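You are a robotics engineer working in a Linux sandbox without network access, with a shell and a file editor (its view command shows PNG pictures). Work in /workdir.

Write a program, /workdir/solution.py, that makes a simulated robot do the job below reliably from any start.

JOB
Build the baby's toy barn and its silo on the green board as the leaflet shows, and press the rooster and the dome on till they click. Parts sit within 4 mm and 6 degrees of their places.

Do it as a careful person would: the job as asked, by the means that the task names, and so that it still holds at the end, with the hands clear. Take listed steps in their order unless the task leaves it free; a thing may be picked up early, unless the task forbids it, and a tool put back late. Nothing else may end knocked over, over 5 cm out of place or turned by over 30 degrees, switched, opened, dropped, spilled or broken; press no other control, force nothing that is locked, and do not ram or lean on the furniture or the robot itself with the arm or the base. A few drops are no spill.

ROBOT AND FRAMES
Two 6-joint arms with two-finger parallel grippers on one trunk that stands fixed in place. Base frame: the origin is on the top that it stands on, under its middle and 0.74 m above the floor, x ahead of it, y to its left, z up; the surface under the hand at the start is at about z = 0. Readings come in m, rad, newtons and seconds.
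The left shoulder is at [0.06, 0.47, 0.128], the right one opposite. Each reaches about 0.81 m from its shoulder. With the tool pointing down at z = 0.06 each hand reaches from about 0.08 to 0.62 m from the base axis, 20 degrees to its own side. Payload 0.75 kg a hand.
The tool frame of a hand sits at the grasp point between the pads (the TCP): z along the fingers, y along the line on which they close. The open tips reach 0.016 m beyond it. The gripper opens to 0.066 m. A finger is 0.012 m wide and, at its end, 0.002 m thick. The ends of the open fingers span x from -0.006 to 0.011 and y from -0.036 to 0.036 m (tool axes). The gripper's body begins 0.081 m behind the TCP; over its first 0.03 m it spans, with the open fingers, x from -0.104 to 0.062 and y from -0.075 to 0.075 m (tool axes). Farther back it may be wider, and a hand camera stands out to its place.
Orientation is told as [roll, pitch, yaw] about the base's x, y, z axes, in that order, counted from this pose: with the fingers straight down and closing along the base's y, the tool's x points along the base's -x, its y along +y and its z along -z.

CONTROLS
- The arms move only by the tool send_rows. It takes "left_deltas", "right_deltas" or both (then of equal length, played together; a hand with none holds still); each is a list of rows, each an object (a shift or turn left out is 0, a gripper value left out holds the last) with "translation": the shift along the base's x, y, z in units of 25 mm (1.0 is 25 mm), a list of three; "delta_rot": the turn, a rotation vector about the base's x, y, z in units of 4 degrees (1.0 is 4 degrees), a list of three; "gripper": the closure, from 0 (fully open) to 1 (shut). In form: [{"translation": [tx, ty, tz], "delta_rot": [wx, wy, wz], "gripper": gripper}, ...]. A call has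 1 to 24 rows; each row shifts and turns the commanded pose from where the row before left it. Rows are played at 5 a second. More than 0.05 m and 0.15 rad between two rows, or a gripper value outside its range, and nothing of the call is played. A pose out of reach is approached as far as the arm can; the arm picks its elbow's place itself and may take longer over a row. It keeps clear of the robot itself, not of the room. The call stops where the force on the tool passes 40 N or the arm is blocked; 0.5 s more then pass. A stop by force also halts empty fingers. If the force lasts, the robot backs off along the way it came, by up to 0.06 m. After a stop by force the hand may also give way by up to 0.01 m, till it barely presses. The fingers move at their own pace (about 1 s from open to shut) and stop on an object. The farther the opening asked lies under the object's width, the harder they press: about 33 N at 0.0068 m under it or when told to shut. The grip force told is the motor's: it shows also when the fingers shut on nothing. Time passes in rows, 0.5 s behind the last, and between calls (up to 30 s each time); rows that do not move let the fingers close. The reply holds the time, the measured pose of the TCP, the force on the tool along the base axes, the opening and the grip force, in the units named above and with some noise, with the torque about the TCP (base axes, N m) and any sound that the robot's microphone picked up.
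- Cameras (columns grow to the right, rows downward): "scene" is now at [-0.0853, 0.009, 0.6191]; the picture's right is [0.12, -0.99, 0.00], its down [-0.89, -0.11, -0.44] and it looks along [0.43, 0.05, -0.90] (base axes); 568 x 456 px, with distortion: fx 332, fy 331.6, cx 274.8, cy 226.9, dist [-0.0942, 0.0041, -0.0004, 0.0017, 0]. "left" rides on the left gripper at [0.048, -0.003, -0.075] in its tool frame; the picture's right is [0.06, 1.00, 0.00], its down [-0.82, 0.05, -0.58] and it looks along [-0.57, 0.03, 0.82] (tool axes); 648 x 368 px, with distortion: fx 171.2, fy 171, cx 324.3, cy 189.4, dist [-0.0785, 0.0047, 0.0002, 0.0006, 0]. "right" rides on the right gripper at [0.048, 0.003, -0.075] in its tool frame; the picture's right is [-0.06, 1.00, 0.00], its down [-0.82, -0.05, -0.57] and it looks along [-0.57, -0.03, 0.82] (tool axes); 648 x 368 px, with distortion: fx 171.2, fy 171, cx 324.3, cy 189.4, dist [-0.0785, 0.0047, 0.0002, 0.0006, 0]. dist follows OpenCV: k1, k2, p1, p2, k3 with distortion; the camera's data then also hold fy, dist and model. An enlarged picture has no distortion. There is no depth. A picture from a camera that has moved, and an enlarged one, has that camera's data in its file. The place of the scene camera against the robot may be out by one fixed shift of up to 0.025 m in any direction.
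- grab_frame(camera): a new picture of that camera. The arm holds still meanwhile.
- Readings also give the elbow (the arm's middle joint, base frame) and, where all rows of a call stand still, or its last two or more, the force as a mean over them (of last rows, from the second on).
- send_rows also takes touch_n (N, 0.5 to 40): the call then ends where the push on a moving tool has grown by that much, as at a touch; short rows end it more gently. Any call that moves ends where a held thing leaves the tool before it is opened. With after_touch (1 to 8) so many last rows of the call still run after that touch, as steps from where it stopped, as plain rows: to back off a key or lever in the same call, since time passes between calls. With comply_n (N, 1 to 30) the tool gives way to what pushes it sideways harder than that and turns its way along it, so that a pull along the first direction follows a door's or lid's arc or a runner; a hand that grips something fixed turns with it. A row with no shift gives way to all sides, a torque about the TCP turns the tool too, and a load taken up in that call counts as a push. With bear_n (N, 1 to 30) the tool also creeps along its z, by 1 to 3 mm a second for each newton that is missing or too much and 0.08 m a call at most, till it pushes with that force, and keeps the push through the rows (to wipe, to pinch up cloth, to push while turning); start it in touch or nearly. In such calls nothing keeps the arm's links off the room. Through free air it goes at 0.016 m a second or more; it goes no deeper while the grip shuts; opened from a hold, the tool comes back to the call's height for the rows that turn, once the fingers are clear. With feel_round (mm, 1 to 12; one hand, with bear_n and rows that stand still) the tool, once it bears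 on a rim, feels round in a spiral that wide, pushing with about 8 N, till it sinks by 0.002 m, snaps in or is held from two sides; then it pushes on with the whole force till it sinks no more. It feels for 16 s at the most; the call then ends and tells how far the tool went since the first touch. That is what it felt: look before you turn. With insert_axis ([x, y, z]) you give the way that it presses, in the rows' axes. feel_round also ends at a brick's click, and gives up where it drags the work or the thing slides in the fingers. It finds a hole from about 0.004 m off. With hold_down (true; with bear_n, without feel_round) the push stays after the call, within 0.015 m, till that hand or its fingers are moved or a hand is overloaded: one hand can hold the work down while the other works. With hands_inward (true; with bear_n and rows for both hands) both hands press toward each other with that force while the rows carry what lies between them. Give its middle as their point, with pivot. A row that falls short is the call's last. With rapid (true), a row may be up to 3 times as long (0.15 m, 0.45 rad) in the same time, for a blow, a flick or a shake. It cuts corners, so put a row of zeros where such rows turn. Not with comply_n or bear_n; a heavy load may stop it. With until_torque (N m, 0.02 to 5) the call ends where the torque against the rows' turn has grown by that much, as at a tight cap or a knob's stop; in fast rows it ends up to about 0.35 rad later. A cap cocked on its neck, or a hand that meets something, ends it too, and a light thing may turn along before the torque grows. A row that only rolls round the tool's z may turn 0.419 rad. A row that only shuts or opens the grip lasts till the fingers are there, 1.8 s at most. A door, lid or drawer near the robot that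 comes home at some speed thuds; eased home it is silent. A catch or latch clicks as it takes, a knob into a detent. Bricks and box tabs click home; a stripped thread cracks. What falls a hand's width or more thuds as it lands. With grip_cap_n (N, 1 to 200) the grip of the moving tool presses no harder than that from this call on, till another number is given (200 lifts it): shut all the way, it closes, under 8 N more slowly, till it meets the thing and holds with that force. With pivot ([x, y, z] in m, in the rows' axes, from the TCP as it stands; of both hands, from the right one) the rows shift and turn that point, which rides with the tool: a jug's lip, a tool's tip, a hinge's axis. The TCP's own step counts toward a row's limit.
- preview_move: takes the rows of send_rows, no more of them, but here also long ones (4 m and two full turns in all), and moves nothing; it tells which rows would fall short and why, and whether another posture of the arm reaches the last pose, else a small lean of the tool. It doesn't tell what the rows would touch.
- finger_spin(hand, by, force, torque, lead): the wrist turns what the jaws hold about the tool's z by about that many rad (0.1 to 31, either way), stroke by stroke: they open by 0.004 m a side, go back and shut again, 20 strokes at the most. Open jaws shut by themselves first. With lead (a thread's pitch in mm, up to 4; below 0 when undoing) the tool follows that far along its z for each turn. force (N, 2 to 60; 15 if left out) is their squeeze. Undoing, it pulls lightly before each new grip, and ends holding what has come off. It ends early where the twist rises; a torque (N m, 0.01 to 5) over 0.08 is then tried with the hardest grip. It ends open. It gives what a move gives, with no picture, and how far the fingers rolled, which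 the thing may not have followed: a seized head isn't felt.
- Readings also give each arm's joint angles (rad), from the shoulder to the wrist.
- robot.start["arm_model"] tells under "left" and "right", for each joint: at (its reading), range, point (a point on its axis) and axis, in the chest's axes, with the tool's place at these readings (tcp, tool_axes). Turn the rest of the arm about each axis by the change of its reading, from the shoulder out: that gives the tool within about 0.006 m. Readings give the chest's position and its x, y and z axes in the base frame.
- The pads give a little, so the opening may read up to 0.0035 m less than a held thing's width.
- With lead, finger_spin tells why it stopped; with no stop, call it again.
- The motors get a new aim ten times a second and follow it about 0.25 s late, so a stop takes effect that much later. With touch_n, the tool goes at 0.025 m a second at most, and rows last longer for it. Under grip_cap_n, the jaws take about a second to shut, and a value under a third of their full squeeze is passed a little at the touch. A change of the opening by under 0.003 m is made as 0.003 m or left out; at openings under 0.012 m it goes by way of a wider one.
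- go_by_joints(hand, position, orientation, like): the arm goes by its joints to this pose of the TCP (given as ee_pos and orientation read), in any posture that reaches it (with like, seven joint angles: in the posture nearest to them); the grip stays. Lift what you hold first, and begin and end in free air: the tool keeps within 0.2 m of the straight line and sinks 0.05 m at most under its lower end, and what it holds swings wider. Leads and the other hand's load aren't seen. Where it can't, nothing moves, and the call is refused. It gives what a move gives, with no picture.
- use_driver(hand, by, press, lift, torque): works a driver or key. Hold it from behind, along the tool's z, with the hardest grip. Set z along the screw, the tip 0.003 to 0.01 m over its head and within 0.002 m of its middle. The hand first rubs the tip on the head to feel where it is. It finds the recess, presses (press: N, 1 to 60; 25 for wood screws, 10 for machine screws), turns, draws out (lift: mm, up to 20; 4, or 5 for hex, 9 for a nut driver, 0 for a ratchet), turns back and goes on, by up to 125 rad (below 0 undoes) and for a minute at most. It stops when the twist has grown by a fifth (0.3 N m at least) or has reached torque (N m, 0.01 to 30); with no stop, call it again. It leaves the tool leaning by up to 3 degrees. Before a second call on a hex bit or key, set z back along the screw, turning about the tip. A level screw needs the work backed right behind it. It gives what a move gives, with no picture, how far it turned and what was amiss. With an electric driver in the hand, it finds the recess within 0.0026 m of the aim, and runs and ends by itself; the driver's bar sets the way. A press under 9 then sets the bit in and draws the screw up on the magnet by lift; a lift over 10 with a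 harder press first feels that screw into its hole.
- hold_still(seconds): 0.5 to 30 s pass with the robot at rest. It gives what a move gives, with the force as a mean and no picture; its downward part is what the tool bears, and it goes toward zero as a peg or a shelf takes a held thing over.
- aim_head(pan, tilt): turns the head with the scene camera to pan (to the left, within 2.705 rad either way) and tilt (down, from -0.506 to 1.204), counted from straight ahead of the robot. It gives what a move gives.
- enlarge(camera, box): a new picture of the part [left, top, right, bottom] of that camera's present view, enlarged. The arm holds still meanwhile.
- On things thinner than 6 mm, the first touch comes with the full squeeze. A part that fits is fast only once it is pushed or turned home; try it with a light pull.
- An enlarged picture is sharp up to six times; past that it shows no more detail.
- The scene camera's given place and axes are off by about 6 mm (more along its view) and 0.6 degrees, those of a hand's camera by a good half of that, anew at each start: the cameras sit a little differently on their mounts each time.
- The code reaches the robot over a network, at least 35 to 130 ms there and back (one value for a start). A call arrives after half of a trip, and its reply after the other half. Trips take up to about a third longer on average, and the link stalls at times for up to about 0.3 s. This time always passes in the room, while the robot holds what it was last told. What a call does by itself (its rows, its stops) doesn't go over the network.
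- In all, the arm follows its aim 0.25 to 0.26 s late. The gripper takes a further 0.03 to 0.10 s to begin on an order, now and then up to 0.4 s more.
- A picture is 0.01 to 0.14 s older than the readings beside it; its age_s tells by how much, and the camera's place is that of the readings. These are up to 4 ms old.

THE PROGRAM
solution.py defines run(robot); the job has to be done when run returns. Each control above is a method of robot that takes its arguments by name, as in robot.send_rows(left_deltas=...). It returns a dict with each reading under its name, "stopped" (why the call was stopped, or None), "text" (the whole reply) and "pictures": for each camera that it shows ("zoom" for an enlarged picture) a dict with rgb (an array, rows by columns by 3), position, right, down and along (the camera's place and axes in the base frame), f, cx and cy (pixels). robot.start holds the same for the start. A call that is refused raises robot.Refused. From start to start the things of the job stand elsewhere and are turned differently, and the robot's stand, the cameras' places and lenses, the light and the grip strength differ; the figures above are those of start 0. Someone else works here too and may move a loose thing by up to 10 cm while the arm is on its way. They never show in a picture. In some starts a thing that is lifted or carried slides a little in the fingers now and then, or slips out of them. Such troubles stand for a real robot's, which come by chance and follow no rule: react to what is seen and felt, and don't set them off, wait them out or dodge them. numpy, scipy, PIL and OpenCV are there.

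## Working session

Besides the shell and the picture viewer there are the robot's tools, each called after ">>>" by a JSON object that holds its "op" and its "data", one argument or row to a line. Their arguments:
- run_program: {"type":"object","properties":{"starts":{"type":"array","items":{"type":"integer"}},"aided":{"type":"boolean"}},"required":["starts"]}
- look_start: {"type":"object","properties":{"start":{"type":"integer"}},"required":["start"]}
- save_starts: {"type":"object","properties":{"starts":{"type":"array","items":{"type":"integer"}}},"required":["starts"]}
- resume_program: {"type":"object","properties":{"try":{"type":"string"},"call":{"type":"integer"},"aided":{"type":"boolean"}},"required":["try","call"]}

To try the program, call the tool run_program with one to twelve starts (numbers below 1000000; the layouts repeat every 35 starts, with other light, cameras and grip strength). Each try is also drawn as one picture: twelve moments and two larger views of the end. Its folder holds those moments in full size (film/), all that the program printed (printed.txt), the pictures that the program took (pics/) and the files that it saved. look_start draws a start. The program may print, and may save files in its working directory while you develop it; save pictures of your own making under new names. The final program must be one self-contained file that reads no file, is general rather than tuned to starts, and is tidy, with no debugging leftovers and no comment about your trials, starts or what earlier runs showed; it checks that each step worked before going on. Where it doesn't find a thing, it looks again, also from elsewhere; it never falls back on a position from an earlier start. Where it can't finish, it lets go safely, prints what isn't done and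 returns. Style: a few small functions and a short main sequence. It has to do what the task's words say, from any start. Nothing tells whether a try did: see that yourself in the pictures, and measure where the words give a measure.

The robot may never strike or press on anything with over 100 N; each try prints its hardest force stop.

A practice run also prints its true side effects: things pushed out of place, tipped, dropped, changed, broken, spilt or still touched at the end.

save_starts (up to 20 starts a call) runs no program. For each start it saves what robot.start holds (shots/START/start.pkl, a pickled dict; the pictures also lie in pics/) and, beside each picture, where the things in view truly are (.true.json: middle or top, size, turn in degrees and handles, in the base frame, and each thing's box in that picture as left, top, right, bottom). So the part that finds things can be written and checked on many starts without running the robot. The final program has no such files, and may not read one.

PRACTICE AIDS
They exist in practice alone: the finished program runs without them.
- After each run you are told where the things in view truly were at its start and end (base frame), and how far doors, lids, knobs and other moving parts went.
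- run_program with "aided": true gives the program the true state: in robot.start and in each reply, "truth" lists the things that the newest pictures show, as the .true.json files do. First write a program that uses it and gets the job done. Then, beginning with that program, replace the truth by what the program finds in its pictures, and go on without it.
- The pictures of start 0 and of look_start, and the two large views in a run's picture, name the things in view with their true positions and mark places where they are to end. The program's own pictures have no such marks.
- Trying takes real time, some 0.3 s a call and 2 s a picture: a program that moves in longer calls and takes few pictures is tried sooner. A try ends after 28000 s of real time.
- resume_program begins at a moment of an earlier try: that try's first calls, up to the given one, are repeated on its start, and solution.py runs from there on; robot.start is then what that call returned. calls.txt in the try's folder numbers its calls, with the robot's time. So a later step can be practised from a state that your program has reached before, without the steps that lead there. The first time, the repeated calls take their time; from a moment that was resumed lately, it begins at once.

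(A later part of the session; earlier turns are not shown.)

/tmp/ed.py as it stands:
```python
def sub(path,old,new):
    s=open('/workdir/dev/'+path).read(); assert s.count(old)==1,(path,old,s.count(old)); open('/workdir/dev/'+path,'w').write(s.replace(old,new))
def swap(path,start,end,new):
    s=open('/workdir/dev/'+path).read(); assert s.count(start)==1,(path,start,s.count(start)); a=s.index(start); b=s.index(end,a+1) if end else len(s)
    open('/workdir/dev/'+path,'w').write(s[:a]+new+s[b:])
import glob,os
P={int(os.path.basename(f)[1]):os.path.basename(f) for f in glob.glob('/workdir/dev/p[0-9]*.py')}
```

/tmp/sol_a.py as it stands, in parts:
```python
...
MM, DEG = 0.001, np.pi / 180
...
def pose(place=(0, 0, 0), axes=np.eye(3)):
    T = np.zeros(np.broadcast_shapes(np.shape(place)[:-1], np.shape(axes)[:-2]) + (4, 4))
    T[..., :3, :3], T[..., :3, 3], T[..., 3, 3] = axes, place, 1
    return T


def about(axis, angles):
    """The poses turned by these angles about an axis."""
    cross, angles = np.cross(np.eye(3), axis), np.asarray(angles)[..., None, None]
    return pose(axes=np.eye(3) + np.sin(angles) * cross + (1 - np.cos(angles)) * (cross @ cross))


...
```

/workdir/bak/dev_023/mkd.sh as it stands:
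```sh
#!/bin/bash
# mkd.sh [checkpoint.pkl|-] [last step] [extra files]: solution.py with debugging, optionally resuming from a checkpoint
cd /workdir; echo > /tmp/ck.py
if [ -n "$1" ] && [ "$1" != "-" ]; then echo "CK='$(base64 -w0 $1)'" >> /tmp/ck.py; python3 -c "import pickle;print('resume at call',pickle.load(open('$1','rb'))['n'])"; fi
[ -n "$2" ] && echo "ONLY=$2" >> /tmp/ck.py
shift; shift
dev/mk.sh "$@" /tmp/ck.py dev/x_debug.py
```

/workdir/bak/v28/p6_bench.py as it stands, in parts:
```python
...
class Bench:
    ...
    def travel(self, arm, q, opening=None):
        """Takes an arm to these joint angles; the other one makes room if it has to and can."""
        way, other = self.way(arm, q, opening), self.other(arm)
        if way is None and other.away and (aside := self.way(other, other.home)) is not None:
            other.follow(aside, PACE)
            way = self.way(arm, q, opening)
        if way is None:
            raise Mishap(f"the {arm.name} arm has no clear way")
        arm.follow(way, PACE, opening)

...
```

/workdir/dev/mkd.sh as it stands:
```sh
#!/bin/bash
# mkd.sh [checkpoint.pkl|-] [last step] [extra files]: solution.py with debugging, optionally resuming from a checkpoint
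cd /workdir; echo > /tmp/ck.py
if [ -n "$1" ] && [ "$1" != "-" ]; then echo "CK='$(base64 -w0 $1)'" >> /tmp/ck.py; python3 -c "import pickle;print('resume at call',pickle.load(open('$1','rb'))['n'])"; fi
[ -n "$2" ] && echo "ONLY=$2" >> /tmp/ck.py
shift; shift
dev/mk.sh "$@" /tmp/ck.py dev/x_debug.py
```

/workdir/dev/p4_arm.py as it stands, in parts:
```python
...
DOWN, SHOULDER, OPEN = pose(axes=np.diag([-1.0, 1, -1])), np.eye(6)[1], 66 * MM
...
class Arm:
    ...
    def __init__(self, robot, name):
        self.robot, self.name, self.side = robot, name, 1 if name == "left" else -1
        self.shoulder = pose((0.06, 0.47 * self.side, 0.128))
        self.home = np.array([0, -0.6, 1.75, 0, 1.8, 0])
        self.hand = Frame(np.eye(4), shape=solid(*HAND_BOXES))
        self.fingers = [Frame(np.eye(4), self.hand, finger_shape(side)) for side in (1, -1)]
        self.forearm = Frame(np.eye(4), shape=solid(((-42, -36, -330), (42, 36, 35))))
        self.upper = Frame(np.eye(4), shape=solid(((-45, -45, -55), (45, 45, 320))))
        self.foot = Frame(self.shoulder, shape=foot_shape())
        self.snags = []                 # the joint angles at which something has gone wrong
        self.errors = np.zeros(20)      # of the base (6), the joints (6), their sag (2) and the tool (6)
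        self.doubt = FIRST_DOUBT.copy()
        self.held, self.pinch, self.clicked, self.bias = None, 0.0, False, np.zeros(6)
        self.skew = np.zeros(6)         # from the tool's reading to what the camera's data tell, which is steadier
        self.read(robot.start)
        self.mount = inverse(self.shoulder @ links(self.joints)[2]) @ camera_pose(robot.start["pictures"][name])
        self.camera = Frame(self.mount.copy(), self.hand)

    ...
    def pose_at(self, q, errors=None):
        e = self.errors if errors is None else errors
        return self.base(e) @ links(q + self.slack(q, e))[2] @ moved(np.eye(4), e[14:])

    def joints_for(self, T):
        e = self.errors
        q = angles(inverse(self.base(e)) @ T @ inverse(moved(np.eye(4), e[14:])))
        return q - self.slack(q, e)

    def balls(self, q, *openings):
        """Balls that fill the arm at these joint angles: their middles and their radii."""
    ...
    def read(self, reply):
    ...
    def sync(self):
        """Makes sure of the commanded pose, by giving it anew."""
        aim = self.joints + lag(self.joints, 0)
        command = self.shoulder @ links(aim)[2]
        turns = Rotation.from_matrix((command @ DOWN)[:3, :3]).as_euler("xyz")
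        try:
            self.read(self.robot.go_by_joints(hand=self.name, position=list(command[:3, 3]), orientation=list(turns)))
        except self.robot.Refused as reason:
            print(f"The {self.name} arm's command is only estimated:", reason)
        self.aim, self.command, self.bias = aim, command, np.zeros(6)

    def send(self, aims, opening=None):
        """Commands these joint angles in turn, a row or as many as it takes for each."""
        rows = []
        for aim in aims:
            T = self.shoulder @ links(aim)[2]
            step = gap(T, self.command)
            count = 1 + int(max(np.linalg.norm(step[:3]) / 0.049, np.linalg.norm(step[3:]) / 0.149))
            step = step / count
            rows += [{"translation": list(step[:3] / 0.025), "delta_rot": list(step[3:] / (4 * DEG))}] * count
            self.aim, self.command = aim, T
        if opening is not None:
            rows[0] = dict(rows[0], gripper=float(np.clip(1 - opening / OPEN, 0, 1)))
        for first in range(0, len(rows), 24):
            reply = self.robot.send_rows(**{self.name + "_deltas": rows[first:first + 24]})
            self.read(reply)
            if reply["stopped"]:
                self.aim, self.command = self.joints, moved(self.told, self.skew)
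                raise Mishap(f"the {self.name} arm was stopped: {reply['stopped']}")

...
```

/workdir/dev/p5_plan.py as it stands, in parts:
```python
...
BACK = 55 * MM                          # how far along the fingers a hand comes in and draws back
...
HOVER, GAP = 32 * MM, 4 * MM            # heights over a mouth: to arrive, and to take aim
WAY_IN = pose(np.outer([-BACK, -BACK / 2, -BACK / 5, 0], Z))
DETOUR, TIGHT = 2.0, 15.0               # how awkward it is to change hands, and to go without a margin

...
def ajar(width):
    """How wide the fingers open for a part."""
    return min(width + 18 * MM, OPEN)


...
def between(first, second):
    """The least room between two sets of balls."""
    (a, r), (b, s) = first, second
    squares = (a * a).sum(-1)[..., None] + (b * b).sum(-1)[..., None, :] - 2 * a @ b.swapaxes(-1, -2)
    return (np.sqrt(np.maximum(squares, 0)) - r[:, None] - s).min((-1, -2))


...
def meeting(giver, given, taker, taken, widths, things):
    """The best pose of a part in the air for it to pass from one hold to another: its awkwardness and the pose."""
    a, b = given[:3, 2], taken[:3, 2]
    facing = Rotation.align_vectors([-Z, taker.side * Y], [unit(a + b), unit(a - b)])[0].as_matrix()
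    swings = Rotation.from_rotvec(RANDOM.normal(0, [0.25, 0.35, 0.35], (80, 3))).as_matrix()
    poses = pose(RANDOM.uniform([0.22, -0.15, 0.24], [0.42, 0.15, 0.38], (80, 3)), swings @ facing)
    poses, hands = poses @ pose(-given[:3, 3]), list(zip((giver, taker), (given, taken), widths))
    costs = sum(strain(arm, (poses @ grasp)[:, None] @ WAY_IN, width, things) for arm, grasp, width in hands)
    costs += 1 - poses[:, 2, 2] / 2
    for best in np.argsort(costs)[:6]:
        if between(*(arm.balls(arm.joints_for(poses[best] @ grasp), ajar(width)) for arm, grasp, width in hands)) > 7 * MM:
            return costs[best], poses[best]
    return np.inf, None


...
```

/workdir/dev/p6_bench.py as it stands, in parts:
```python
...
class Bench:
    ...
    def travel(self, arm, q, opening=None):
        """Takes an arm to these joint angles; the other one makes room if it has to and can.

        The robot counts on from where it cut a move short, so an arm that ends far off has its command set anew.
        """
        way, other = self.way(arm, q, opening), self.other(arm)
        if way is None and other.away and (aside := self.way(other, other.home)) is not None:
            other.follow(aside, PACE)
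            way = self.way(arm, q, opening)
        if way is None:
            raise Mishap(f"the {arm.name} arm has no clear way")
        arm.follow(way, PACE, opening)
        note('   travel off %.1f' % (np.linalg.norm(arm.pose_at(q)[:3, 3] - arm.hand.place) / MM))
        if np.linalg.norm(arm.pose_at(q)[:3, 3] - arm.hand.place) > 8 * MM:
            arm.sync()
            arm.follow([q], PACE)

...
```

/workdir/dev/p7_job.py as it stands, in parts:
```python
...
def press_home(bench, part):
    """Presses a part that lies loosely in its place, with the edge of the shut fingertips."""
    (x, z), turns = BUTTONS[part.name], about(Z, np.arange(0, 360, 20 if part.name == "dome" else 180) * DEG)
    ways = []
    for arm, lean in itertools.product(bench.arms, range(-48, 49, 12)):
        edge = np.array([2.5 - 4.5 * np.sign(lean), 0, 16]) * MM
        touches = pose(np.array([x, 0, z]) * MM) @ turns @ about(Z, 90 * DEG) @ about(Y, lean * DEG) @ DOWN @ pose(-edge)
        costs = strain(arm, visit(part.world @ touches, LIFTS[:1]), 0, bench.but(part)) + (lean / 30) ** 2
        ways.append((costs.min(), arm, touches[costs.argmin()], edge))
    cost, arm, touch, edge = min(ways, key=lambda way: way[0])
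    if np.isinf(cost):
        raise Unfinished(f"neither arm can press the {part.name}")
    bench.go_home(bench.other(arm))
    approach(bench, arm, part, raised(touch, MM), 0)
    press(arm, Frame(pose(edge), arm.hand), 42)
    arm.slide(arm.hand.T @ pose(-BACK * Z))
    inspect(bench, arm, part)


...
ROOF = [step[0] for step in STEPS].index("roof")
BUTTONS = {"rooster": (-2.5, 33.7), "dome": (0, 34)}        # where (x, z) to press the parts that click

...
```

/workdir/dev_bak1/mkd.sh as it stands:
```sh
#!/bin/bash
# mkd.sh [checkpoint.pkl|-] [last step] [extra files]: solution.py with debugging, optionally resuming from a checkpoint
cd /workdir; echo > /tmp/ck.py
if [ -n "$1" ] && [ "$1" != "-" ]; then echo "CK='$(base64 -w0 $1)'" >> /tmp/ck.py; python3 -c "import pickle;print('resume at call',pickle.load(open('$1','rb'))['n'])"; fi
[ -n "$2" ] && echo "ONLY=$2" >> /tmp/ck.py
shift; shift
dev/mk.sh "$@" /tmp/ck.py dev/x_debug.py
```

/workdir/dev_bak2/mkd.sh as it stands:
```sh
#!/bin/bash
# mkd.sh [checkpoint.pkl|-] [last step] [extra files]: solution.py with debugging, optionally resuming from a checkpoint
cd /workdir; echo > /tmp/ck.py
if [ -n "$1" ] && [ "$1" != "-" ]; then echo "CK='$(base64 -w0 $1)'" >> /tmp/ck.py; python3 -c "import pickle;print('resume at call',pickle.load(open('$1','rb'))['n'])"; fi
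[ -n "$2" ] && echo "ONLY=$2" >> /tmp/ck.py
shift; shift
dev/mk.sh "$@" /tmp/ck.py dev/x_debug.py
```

```bash
cd /workdir && cat dev/x_short.py; for r in 030 031 032; do echo == $r; head -c 2500 runs/${r}_start91/printed.txt; grep -E 'TEXT|travel' runs/${r}_start91/log.txt 2>/dev/null | head -8 | cut -c1-300; done; grep -n go_by runs/033_start85/calls.txt | cut -c1-250
```

```text
def run(robot):
    np.set_printoptions(precision=3,suppress=True)
    bench=Bench(robot); known=set(robot.start)
    for arm in bench.arms:
        arm.sync(); arm.follow([arm.arc(arm.joints, 0.1), arm.home], PACE, OPEN)
    arm=bench.arms[1]
    real=robot.send_rows
    class R:
        def __getattr__(s,n): return getattr(robot,n)
        def send_rows(s,**k):
            r=real(**k); extra={k:v for k,v in r.items() if k not in known}
            print('   ',r['stopped'],extra,[l for l in r['text'].split('\n') if not l.startswith(('left_','right_','t:','chest','head'))]); return r
    arm.robot=R()
    def go(q,tag):
        try: arm.follow([q],PACE/2)
        except Mishap as m: print(m)
        print(tag,'cmd-told',(arm.command[:3,3]-arm.told[:3,3])*1000,arm.joints-q,arm.force)
    go(np.array([1.2,-0.2,2.0,-1.66,0.99,2.26]),'a')
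    for w in (1.5,1.6,1.7,1.8): go(np.array([w,-0.1,2.2,-1.66,0.99,2.26]),'w%.1f'%w)
    go(np.array([1.2,-0.2,2.0,-1.66,0.99,2.26]),'a')
    go(arm.home,'home')
    arm.sync(); go(arm.home,'home synced')
== 030
    None {"right joints allow a turn about the tool's z of": [1.222, -4.712]} ["right joints allow a turn about the tool's z of: [1.222, -4.712]"]
    None {"right joints allow a turn about the tool's z of": [0.698, -5.236]} ["right joints allow a turn about the tool's z of: [0.698, -5.236]"]
a cmd-told [-1.756  2.179  1.849] [-0.005 -0.004  0.001 -0.001 -0.002  0.005] [0.4 0.4 1.5]
    None {"right joints allow a turn about the tool's z of": [0.698, -5.236]} ["right joints allow a turn about the tool's z of: [0.698, -5.236]"]
w1.5 cmd-told [-0.495  0.115  1.178] [ 0.002  0.001 -0.003  0.001  0.005 -0.001] [0.2 0.5 3.1]
    None {"right joints allow a turn about the tool's z of": [0.698, -5.236]} ["right joints allow a turn about the tool's z of: [0.698, -5.236]"]
w1.6 cmd-told [-1.044 -1.333  7.939] [-0.001  0.003 -0.003 -0.002 -0.002  0.004] [0.2 3.6 1.2]
    None {"right joints allow a turn about the tool's z of": [0.698, -5.236]} ["right joints allow a turn about the tool's z of: [0.698, -5.236]"]
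w1.7 cmd-told [-0.844 -1.794 11.674] [-0.001  0.004  0.001  0.001  0.001 -0.001] [ 0.1  5.6 -1.2]
    None {"right joints allow a turn about the tool's z of": [0.698, -5.236]} ["right joints allow a turn about the tool's z of: [0.698, -5.236]"]
w1.8 cmd-told [-0.046 -1.427 12.078] [ 0.002  0.001 -0.002 -0.001  0.002 -0.003] [ 0.1  3.2 -2.3]
    None {"right joints allow a turn about the tool's z of": [0.698, -5.236]} ["right joints allow a turn about the tool's z of: [0.698, -5.236]"]
a cmd-told [-0.654 -5.819 17.539] [ 0.    -0.001  0.001  0.002 -0.001  0.   ] [ 0.7 -0.5 -3.5]
    None {"right joints allow a turn about the tool's z of": [2.269, -3.665]} ["right joints allow a turn about the tool's z of: [2.269, -3.665]"]
    None {"right joints allow a turn about the tool's z of": [2.967, -2.967]} ["right joints allow a turn about the tool's z of: [2.967, -2.967]"]
home cmd-told [-3.562  0.486  7.226] [-0.001  0.009  0.    -0.004 -0.001  0.002] [ 1.4  0.3 -3.7]
    None {"right joints allow a turn about the tool's z of": [2.967, -2.967]} ["right joints allow a turn about the tool's z of: [2.967, -2.967]"]
home synced cmd-told [-2.988  0.339  5.41 ] [ 0.005  0.006 -0.    -0.003  0.     0.004] [ 2.5 -1.   0. ]
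== 031
Mishap check [ 3.1 -0.9 16.3 -0.4 -2.5  0.1] []
e 1900, in build
    put(bench, fetch(bench, spares(bench, step, 20 * MM) or spares(bench, step), goal.world), goal)
               ~~~~~^^^^^^^^^^^^^^^^^^^^^^^^^^^^^^^^^^^^^^^^^^^^^^^^^^^^^^^^^^^^^^^^^^^^^^^^
  File "solution.py", line 1646, in fetch
    check_grip(bench, arm)
    ~~~~~~~~~~^^^^^^^^^^^^
  File "solution.py", line 2129, in check_grip
    print('Mishap check',st(gap(arm.command,arm.told)),[l for l in open('log.txt') if 'TEXT' in l]); raise ValueError
                                                                                                     ^^^^^^^^^^^^^^^^
ValueError

    print('Mishap check',st(gap(arm.command,arm.told)),[l for l in open('log.txt') if 'TEXT' in l]); raise ValueError
== 032
Mishap check [-13.6  -1.5  -4.3  -0.6   1.3  -0.3] ["  TEXT c303 right hand out of reach, approached as far as the arm can: row 4 (row 4: the arm would meet the robot's body; short by 0.005 m and 0.0 rad)\n"]
e 1900, in build
    put(bench, fetch(bench, spares(bench, step, 20 * MM) or spares(bench, step), goal.world), goal)
               ~~~~~^^^^^^^^^^^^^^^^^^^^^^^^^^^^^^^^^^^^^^^^^^^^^^^^^^^^^^^^^^^^^^^^^^^^^^^^
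  File "solution.py", line 1646, in fetch
    check_grip(bench, arm)
    ~~~~~~~~~~^^^^^^^^^^^^
  File "solution.py", line 2167, in check_grip
    print('Mishap check',st(gap(arm.command,arm.told)),[l for l in open('log.txt') if 'TEXT' in l]); raise ValueError
                                                                                                     ^^^^^^^^^^^^^^^^
ValueError

  TEXT c303 right hand out of reach, approached as far as the arm can: row 4 (row 4: the arm would meet the robot's body; short by 0.005 m and 0.0 rad)
Mishap check [-13.6  -1.5  -4.3  -0.6   1.3  -0.3] ["  TEXT c303 right hand out of reach, approached as far as the arm can: row 4 (row 4: the arm would meet the robot's body; short by 0.005 m and 0.0 rad)\n"]
    print('Mishap check',st(gap(arm.command,arm.told)),[l for l in open('log.txt') if 'TEXT' in l]); raise ValueError
1:1 0.8 s go_by_joints
4:4 4.1 s go_by_joints
60:60 94.7 s go_by_joints
61:61 95.5 s go_by_joints
90:90 126.9 s go_by_joints
91:91 127.7 s go_by_joints
181:181 243.5 s go_by_joints
182:182 244.3 s go_by_joints
262:262 355.0 s go_by_joints
263:263 355.8 s go_by_joints
290:290 385.6 s go_by_joints
291:291 386.4 s go_by_joints
416:416 563.6 s go_by_joints
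417:417 564.5 s go_by_joints
429:429 579.7 s go_by_joints
430:430 580.5 s go_by_joints
469:469 643.3 s go_by_joints
470:470 644.1 s go_by_joints
482:482 651.5 s go_by_joints
483:483 652.3 s go_by_joints
559:559 759.4 s go_by_joints
560:560 760.2 s go_by_joints
583:583 785.1 s go_by_joints
```

```bash
cd /workdir && python3 - <<'E'
exec(open('/tmp/ed.py').read())
sub(P[6],'''        """Takes an arm to these joint angles; the other one makes room if it has to and can.

        The robot counts on from where it cut a move short, so an arm that ends far off has its command set anew.
        """''','''        """Takes an arm to these joint angles; the other one makes room if it has to and can."""''')
sub(P[6],'''        if np.linalg.norm(arm.pose_at(q)[:3, 3] - arm.hand.place) > 8 * MM:
            arm.sync()''','''        if arm.adrift:
            arm.sync()''')
sub(P[4],'''        self.aim, self.command, self.bias = aim, command, np.zeros(6)''','''        self.aim, self.command, self.bias, self.adrift = aim, command, np.zeros(6), False''')
sub(P[4],'''            self.read(reply)
            if reply["stopped"]:''','''            self.read(reply)
            self.adrift |= "out of reach" in reply["text"]
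            if reply["stopped"]:''')
sub(P[4],'''        self.skew = np.zeros(6) ''','''        self.adrift = False             # whether the robot has cut a move short, and counts on from there
        self.skew = np.zeros(6) ''')
sub(P[5],'''        if between(*(arm.balls(arm.joints_for(poses[best] @ grasp), ajar(width)) for arm, grasp, width in hands)) > 7 * MM:
''','''        balls = [arm.balls(arm.joints_for(poses[best] @ grasp), ajar(width)) for arm, grasp, width in hands]
        if between(*balls) > 7 * MM:
''')
sub(P[5],'''WAY_IN = pose(np.outer([-BACK, -BACK / 2, -BACK / 5, 0], Z))
''','''WAY_IN = pose(np.outer([-BACK, -BACK / 2, -BACK / 5, 0], Z))
''')
E
awk 'length>120 && !/note\(/ {print FILENAME":"FNR": "length}' dev/p[0-9]*.py; cat dev/p3*.py
```

```text
dev/p7_job.py:337: 121


# ---------------------------------------------------------------- pictures

def ramp(value, none, full):
    return np.clip((value - none) / (full - none), 0, 1)


class View:
    """An undistorted picture: what colours it shows where, and the frame of its camera."""

    def __init__(self, picture, camera):
        self.camera, self.rgb = camera, picture["rgb"]
        self.f, self.centre = picture["f"], np.array([picture["cx"], picture["cy"]]) - 0.5
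        self.size = np.array(self.rgb.shape[1::-1])
        logs = np.log(cv2.GaussianBlur(self.rgb.astype(np.float32), (0, 0), 0.8) + 6)
        light, red, blue = logs.mean(2), logs[..., 0] - logs[..., 1], logs[..., 2] - logs[..., 1]
        self.tones = np.dstack([light, red, blue])
        plain = ramp(blue, -0.36, -0.24) * ramp(blue, 0.2, 0.1) * ramp(red, 0.26, 0.17) * ramp(red, -0.22, -0.12)
        self.colours = np.dstack([
            ramp(red, -0.02, -0.16) * ramp(blue, -0.1, -0.22),
            ramp(red, 0.5, 0.75),
            plain * ramp(light, 3.9, 4.3),
            plain * ramp(light, 3.5, 3.85) * ramp(light, 5.0, 4.8) * ramp(blue, -0.24, -0.12),
            ramp(blue, 0.08, 0.2) * ramp(red, -0.06, -0.18),
            ramp(blue, -0.24, -0.08) * ramp(red, 0.02, -0.1),
            ramp(blue, -0.8, -1.0) * ramp(red, 0.6, 0.45) * ramp(red, 0.0, 0.1),
            ramp(blue, -0.3, -0.5) * ramp(red, 0.6, 0.45) * ramp(red, 0.0, 0.12),
            ramp(light, 4.25, 3.95) * ramp(red, 0.6, 0.45)]).astype(np.float32)

    def project(self, points):
        local = carry(inverse(self.camera.world), points)
        depth = np.maximum(local[..., 2:], 1e-3)
        return local[..., :2] / depth * self.f + self.centre, depth[..., 0]

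    def covers(self, pixels, margin=4):
        return np.all((pixels > margin) & (pixels < self.size - 1 - margin), axis=-1)

    def point_at(self, pixel, height):
        """Where the ray through a pixel meets a level plane."""
        T = self.camera.world
        ray = T[:3, :3] @ np.r_[(np.array(pixel) - self.centre) / self.f, 1]
        return T[:3, 3] + ray * (height - T[2, 3]) / ray[2]


def hidden(eye, points, frame, margin):
    """Which points lie behind or in the blocks of a frame, when those are grown by a margin."""
    back = inverse(frame.world)
    eye, points = carry(back, eye), carry(back, points)
    result = np.zeros(len(points), bool)
    for planes in frame.shape.blocks:
        start = planes[:, :3] @ eye + planes[:, 3] - margin
        end = points @ planes[:, :3].T + planes[:, 3] - margin
        crossing = start / np.where(abs(start - end) < 1e-12, 1e-12, start - end)
        enter = np.where((start > 0) & (end <= 0), crossing, 0).max(1)
        leave = np.where((start <= 0) & (end > 0), crossing, 1).min(1)
        result |= (enter < leave) & ~((start > 0) & (end > 0)).any(1) & (start.max() > 0)
    return result


class Trace:
    """The edge points of one thing that a view should show."""

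    def __init__(self, view, thing, others):
        self.view, self.thing = view, thing
        T, eye, edges = thing.world, view.camera.place, thing.shape.edges
        rays = unit(edges[:, :3] - carry(inverse(T), eye))
        facing = -np.c_[(edges[:, 3:6] * rays).sum(1), (edges[:, 6:9] * rays).sum(1)]
        outline = (facing > 0).sum(1) == 1
        keep = outline | ((facing.min(1) > 0.12) & (edges[:, 12] > 0))
        edges, facing, outline = edges[keep], facing[keep], outline[keep]
        first, second = edges[:, 3:6], edges[:, 6:9]
        across = unit(second * abs(facing[:, :1]) + np.where(outline, 1, -1)[:, None] * first * abs(facing[:, 1:]))
        bulge = np.where(outline[:, None], across, unit(first + second))
        inset = (first + second) / (1.001 + (first * second).sum(1, keepdims=True))
        points = carry(T, edges[:, :3] + edges[:, 11:12] * (bulge - inset))
        pixels, depth = view.project(points)
        keep = view.covers(pixels) & (depth > 0.02)
        for other in [thing] + [o for o in others if o is not thing]:
            if keep.any():
                keep[keep] = ~hidden(eye, points[keep], other, (-0.7 if other is thing else 0.5) * MM)
        self.points, self.pixels, self.depth, self.outline = points[keep], pixels[keep], depth[keep], outline[keep]
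        self.scale = view.f * MM / self.depth       # pixels to the millimetre
        self.normals = unit(across[keep] @ T[:3, :3].T @ view.camera.world[:3, :2])
        self.inner, self.outer = edges[keep, 9:11].astype(int).T
        upward = (first - second)[keep] @ T[2, :3]
        self.shading = np.where(~self.outline & (abs(upward) > 0.6), np.sign(upward), 0)

    def motion(self, frame):
        """How each point's pixel moves with a step of the frame."""
        sign = int(self.thing.rides_on(frame)) - int(self.view.camera.rides_on(frame))
        if not sign:
            return np.zeros((len(self.points), 2, 6))
        axes = self.view.camera.world[:3, :3].T
        slopes = ((self.pixels - self.view.centre) / self.view.f)[:, :, None]
        shift = (axes[:2] - slopes * axes[2]) * (sign * self.view.f / self.depth)[:, None, None]
        return np.concatenate([shift, np.cross((self.points - frame.place)[:, None], shift)], axis=2)

    def flaws(self):
        """The errors (pixels) that all points may share: a shift of the picture, and a swelling of the outline."""
        return np.c_[0.2 * self.normals, self.outline * np.hypot(0.35, 0.1 * self.scale)]

    def agreement(self, pixels, reach, chosen=slice(None)):
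        """From 0 to 1: how much the picture at these pixels looks like each point's edge."""
        view, step = self.view, self.normals[chosen] * reach
        (u, v), (s, t) = (np.moveaxis(np.clip(np.rint(p), 0, view.size - 1).astype(int), -1, 0)
                          for p in (pixels - step, pixels + step))
        change = view.tones[v, u] - view.tones[t, s]
        contrast = np.linalg.norm(change, axis=-1)
        inside, outside = view.colours[v, u, self.inner[chosen]], view.colours[t, s, self.outer[chosen]]
        likeness = inside * np.where(self.outline[chosen], 1 - 0.4 * outside, outside)
        return likeness * contrast / (contrast + 0.12) * (change[..., 0] * self.shading[chosen] >= 0)

    def offsets(self, reach):
        """How far along its normal each point's edge is found (pixels), and how clear it is."""
        steps = np.arange(-reach - 1, reach + 1.01, 0.5)
        line = self.pixels[:, None] + steps[:, None] * self.normals[:, None]
        along = self.normals[:, None, ::-1] * [-1, 1]
        tones = sum(cv2.remap(self.view.tones, (line + k * along).astype(np.float32), None, cv2.INTER_LINEAR,
                              borderMode=cv2.BORDER_REPLICATE) for k in (-1.5, 0, 1.5)) / 3
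        slope = np.linalg.norm(np.gradient(np.exp(tones[..., :1] - 4.6) * (1 + tones * [0, 1, 1]), axis=1), axis=-1)
        peak = np.pad((slope[:, 1:-1] > slope[:, :-2]) & (slope[:, 1:-1] >= slope[:, 2:]), ((0, 0), (1, 1)))
        clear = self.agreement(line.swapaxes(0, 1), 2.0).T * peak * (slope > 0.008)
        best = np.clip((clear * np.exp(-0.5 * (steps / reach) ** 2)).argmax(1), 1, len(steps) - 2)
        rows = np.arange(len(best))
        before, here, after = (slope[rows, best + k] for k in (-1, 0, 1))
        fine = np.clip(0.5 * (before - after) / np.minimum(before - 2 * here + after, -1e-9), -1, 1)
        return steps[best] + 0.5 * fine, clear[rows, best] * (clear[rows, best] > 0.15)


def traces_of(views, things, others):
    traces = [Trace(view, thing, others) for view in views for thing in things]
    return [trace for trace in traces if len(trace.points) >= 4]


def search(views, things, others, frame, prior, rounds=7, tries=300):
    """Moves a frame, within its uncertainty, to where the things' edges agree best with the pictures."""
    traces = [t for t in traces_of(views, things, others) if t.motion(frame).any()]
    if not traces:
        return 0.0
    share = min(1.0, 400 / sum(len(t.points) for t in traces))
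    picks = [RANDOM.permutation(len(t.points))[:int(len(t.points) * share) + 1] for t in traces]
    motions = [t.motion(frame)[pick] for t, pick in zip(traces, picks)]
    mean, covariance, weight = np.zeros(6), prior * 1.5, np.linalg.inv(prior)
    for _ in range(rounds):
        steps = np.vstack([mean, RANDOM.multivariate_normal(mean, covariance, tries, method="eigh")])
        scores = []
        for trace, pick, motion in zip(traces, picks, motions):
            shifts = (motion @ steps.T).transpose(2, 0, 1)
            reach = np.clip(0.5 * (shifts * trace.normals[pick]).sum(2).std(0), 1.5, 12)[:, None]
            scores.append(trace.agreement(trace.pixels[pick] + shifts, reach, pick))
        score = np.hstack(scores).mean(1) - 0.002 * ((steps @ weight) * steps).sum(1)
        best = steps[np.argsort(-score)[:tries // 12]]
        mean, covariance = best.mean(0), 0.75 * np.cov(best.T) + 0.25 * covariance
    if score.max() > 0.12:
        frame.world = moved(frame.world, mean)
    return score.max()


def refine(views, things, others, priors, anchors=None, reaches=(5, 3, 2, 2)):
    """Fits the frames in priors (frame: covariance) to the edges nearby; gives their covariances."""
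    anchors = anchors or {frame: frame.T for frame in priors}
    for reach in reaches:
        traces = traces_of(views, things, others)
        if not traces:
            return priors
        misses, clear = np.hstack([trace.offsets(reach) for trace in traces])
        weights = clear / (1 + np.hstack([0.3 * trace.scale for trace in traces]) ** 2)
        rows = np.vstack([np.hstack([np.einsum("ni,nij->nj", t.normals, t.motion(f)) for f in priors]) for t in traces])
        rows = np.hstack([rows, block_diag(*[trace.flaws() for trace in traces])])
        belief = block_diag(*map(np.linalg.inv, priors.values()), np.eye(3 * len(traces)))
        pulls = [gap(anchors[f] if f.parent is None else f.parent.world @ anchors[f], f.world) for f in priors]
        pull, step = belief @ np.hstack(pulls + [np.zeros(3 * len(traces))]), np.zeros(len(belief))
        for scale in (1.0, 0.6, 0.4, 0.4):
            trust = weights / (1 + ((misses - rows @ step) / (scale * reach)) ** 2) ** 2
            information = rows.T @ (rows * trust[:, None]) + belief
            step = np.linalg.solve(information, rows.T @ (trust * misses) + pull)
        for i, frame in enumerate(priors):
            frame.world = moved(frame.world, step[6 * i:6 * i + 6])
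    covariance = np.linalg.inv(information)
    return {frame: covariance[6 * i:6 * i + 6, 6 * i:6 * i + 6] for i, frame in enumerate(priors)}


def support(views, thing, others):
    """The share of a thing's visible edge points that the pictures bear out, and their number."""
    found = [np.zeros(0, bool)]
    for trace in traces_of(views, [thing], others):
        offsets, clear = trace.offsets(3)
        found.append((clear > 0) & (abs(offsets) < 1 + 0.4 * trace.scale))
    found = np.concatenate(found)
    return found.sum() / max(len(found), 1), len(found)


def silhouette(view, things, scale=1.0):
    """A mask of where the things lie in a view."""
    mask = np.zeros(np.rint(view.size[::-1] * scale).astype(int), np.uint8)
    for thing in things:
        for corners in thing.shape.corners:
            pixels, depth = view.project(carry(thing.world, corners))
            if depth.min() > 0.02:
                cv2.fillConvexPoly(mask, cv2.convexHull(np.rint((pixels + 0.5) * scale - 0.5).astype(np.int32)), 1)
    return mask


def guesses(view, root, members, colour, rests, known, bases):
    """Poses of a frame at rest at which its members cover a patch of their colour, the likeliest first.

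    The known things don't count as patches. The frame rests on the table, or on one of the bases.
    """
    patch = view.colours[..., colour] * (1 - cv2.dilate(silhouette(view, known), np.ones((3, 3), np.uint8)))
    _, _, facts, centres = cv2.connectedComponentsWithStats((patch > 0.5).astype(np.uint8))
    root.world = np.eye(4)
    corners = np.vstack([member.corners for member in members])
    middle, size = (corners.min(0) + corners.max(0)) / 2, np.linalg.norm(np.ptp(corners, axis=0))
    places, found = [], []
    for blob in 1 + np.argsort(-facts[1:, cv2.CC_STAT_AREA])[:40]:
        place = view.point_at(centres[blob], middle[2])
        span = size * view.f / view.project(place)[1]
        if (len(places) == 5 or facts[blob, cv2.CC_STAT_AREA] < (span / 12) ** 2 or not on_table(place)
                or any(np.linalg.norm(place - other) < size / 3 for other in places)):
            continue
        places.append(place)
        scale = min(1.0, 60 / span)
        small = cv2.resize(patch, np.rint(view.size * scale).astype(int), interpolation=cv2.INTER_AREA)
        for rest in rests:
            above = view.point_at(centres[blob], carry(rest, middle)[2] + BASE_TOP)
            if any(hidden(above, above[None] * [1, 1, 0], base, 0)[0] for base in bases):
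                rest = raised(rest, BASE_TOP)
            height = carry(rest, middle)[2]
            centre = view.point_at(centres[blob], height)
            root.world = pose(centre - carry(rest, middle)) @ rest
            mask = silhouette(view, members, scale)
            if mask.sum() > 8:
                score, shift = best_shift(small, mask, int(span * scale / 2))
                found.append((score, pose(view.point_at(centres[blob] + shift / scale, height) - centre) @ root.world))
    return [T for score, T in sorted(found, key=lambda guess: -guess[0]) if score > 0.15]


def best_shift(patch, mask, reach):
    """The shift of a mask by which it covers the patch best and its surroundings least, and how well."""
    mask, patch = np.pad(mask, reach + 3), np.pad(patch, reach + 3)
    band = cv2.dilate(mask, np.ones((7, 7), np.uint8))
    x, y, w, h = cv2.boundingRect(band)
    kernel = (mask / mask.sum() - 0.8 * (band - mask) / (band - mask).sum())[y:y + h, x:x + w].astype(np.float32)
    scores = cv2.matchTemplate(patch[y - reach:y + h + reach, x - reach:x + w + reach], kernel, cv2.TM_CCORR)
    _, score, _, place = cv2.minMaxLoc(scores)
    return score, np.array(place) - reach


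def on_table(place):
    return -0.06 < place[0] < 0.78 and abs(place[1]) < 0.76
```

```bash
cd /workdir && python3 - <<'E'
exec(open('/tmp/ed.py').read())
sub(P[7],'''        touches = pose(np.array([x, 0, z]) * MM) @ turns @ about(Z, 90 * DEG) @ about(Y, lean * DEG) @ DOWN @ pose(-edge)
''','''        touches = button @ turns @ about(Z, 90 * DEG) @ about(Y, lean * DEG) @ DOWN @ pose(-edge)
''')
sub(P[7],'''    (x, z), turns = BUTTONS[part.name], about(Z, np.arange(0, 360, 20 if part.name == "dome" else 180) * DEG)
    ways = []
''','''    button, ways = pose(np.array(BUTTONS[part.name]) * MM), []
    turns = about(Z, np.arange(0, 360, 20 if part.name == "dome" else 180) * DEG)
''')
sub(P[7],'''BUTTONS = {"rooster": (-2.5, 33.7), "dome": (0, 34)}        # where (x, z) to press the parts that click''','''BUTTONS = {"rooster": (-2.5, 0, 33.7), "dome": (0, 0, 34)}      # where to press the parts that click''')
E
mkdir -p bak/v34 && cp dev/p[0-9]*.py bak/v34/; dev/mkd.sh - 99
```

```text
2148 solution.py
```

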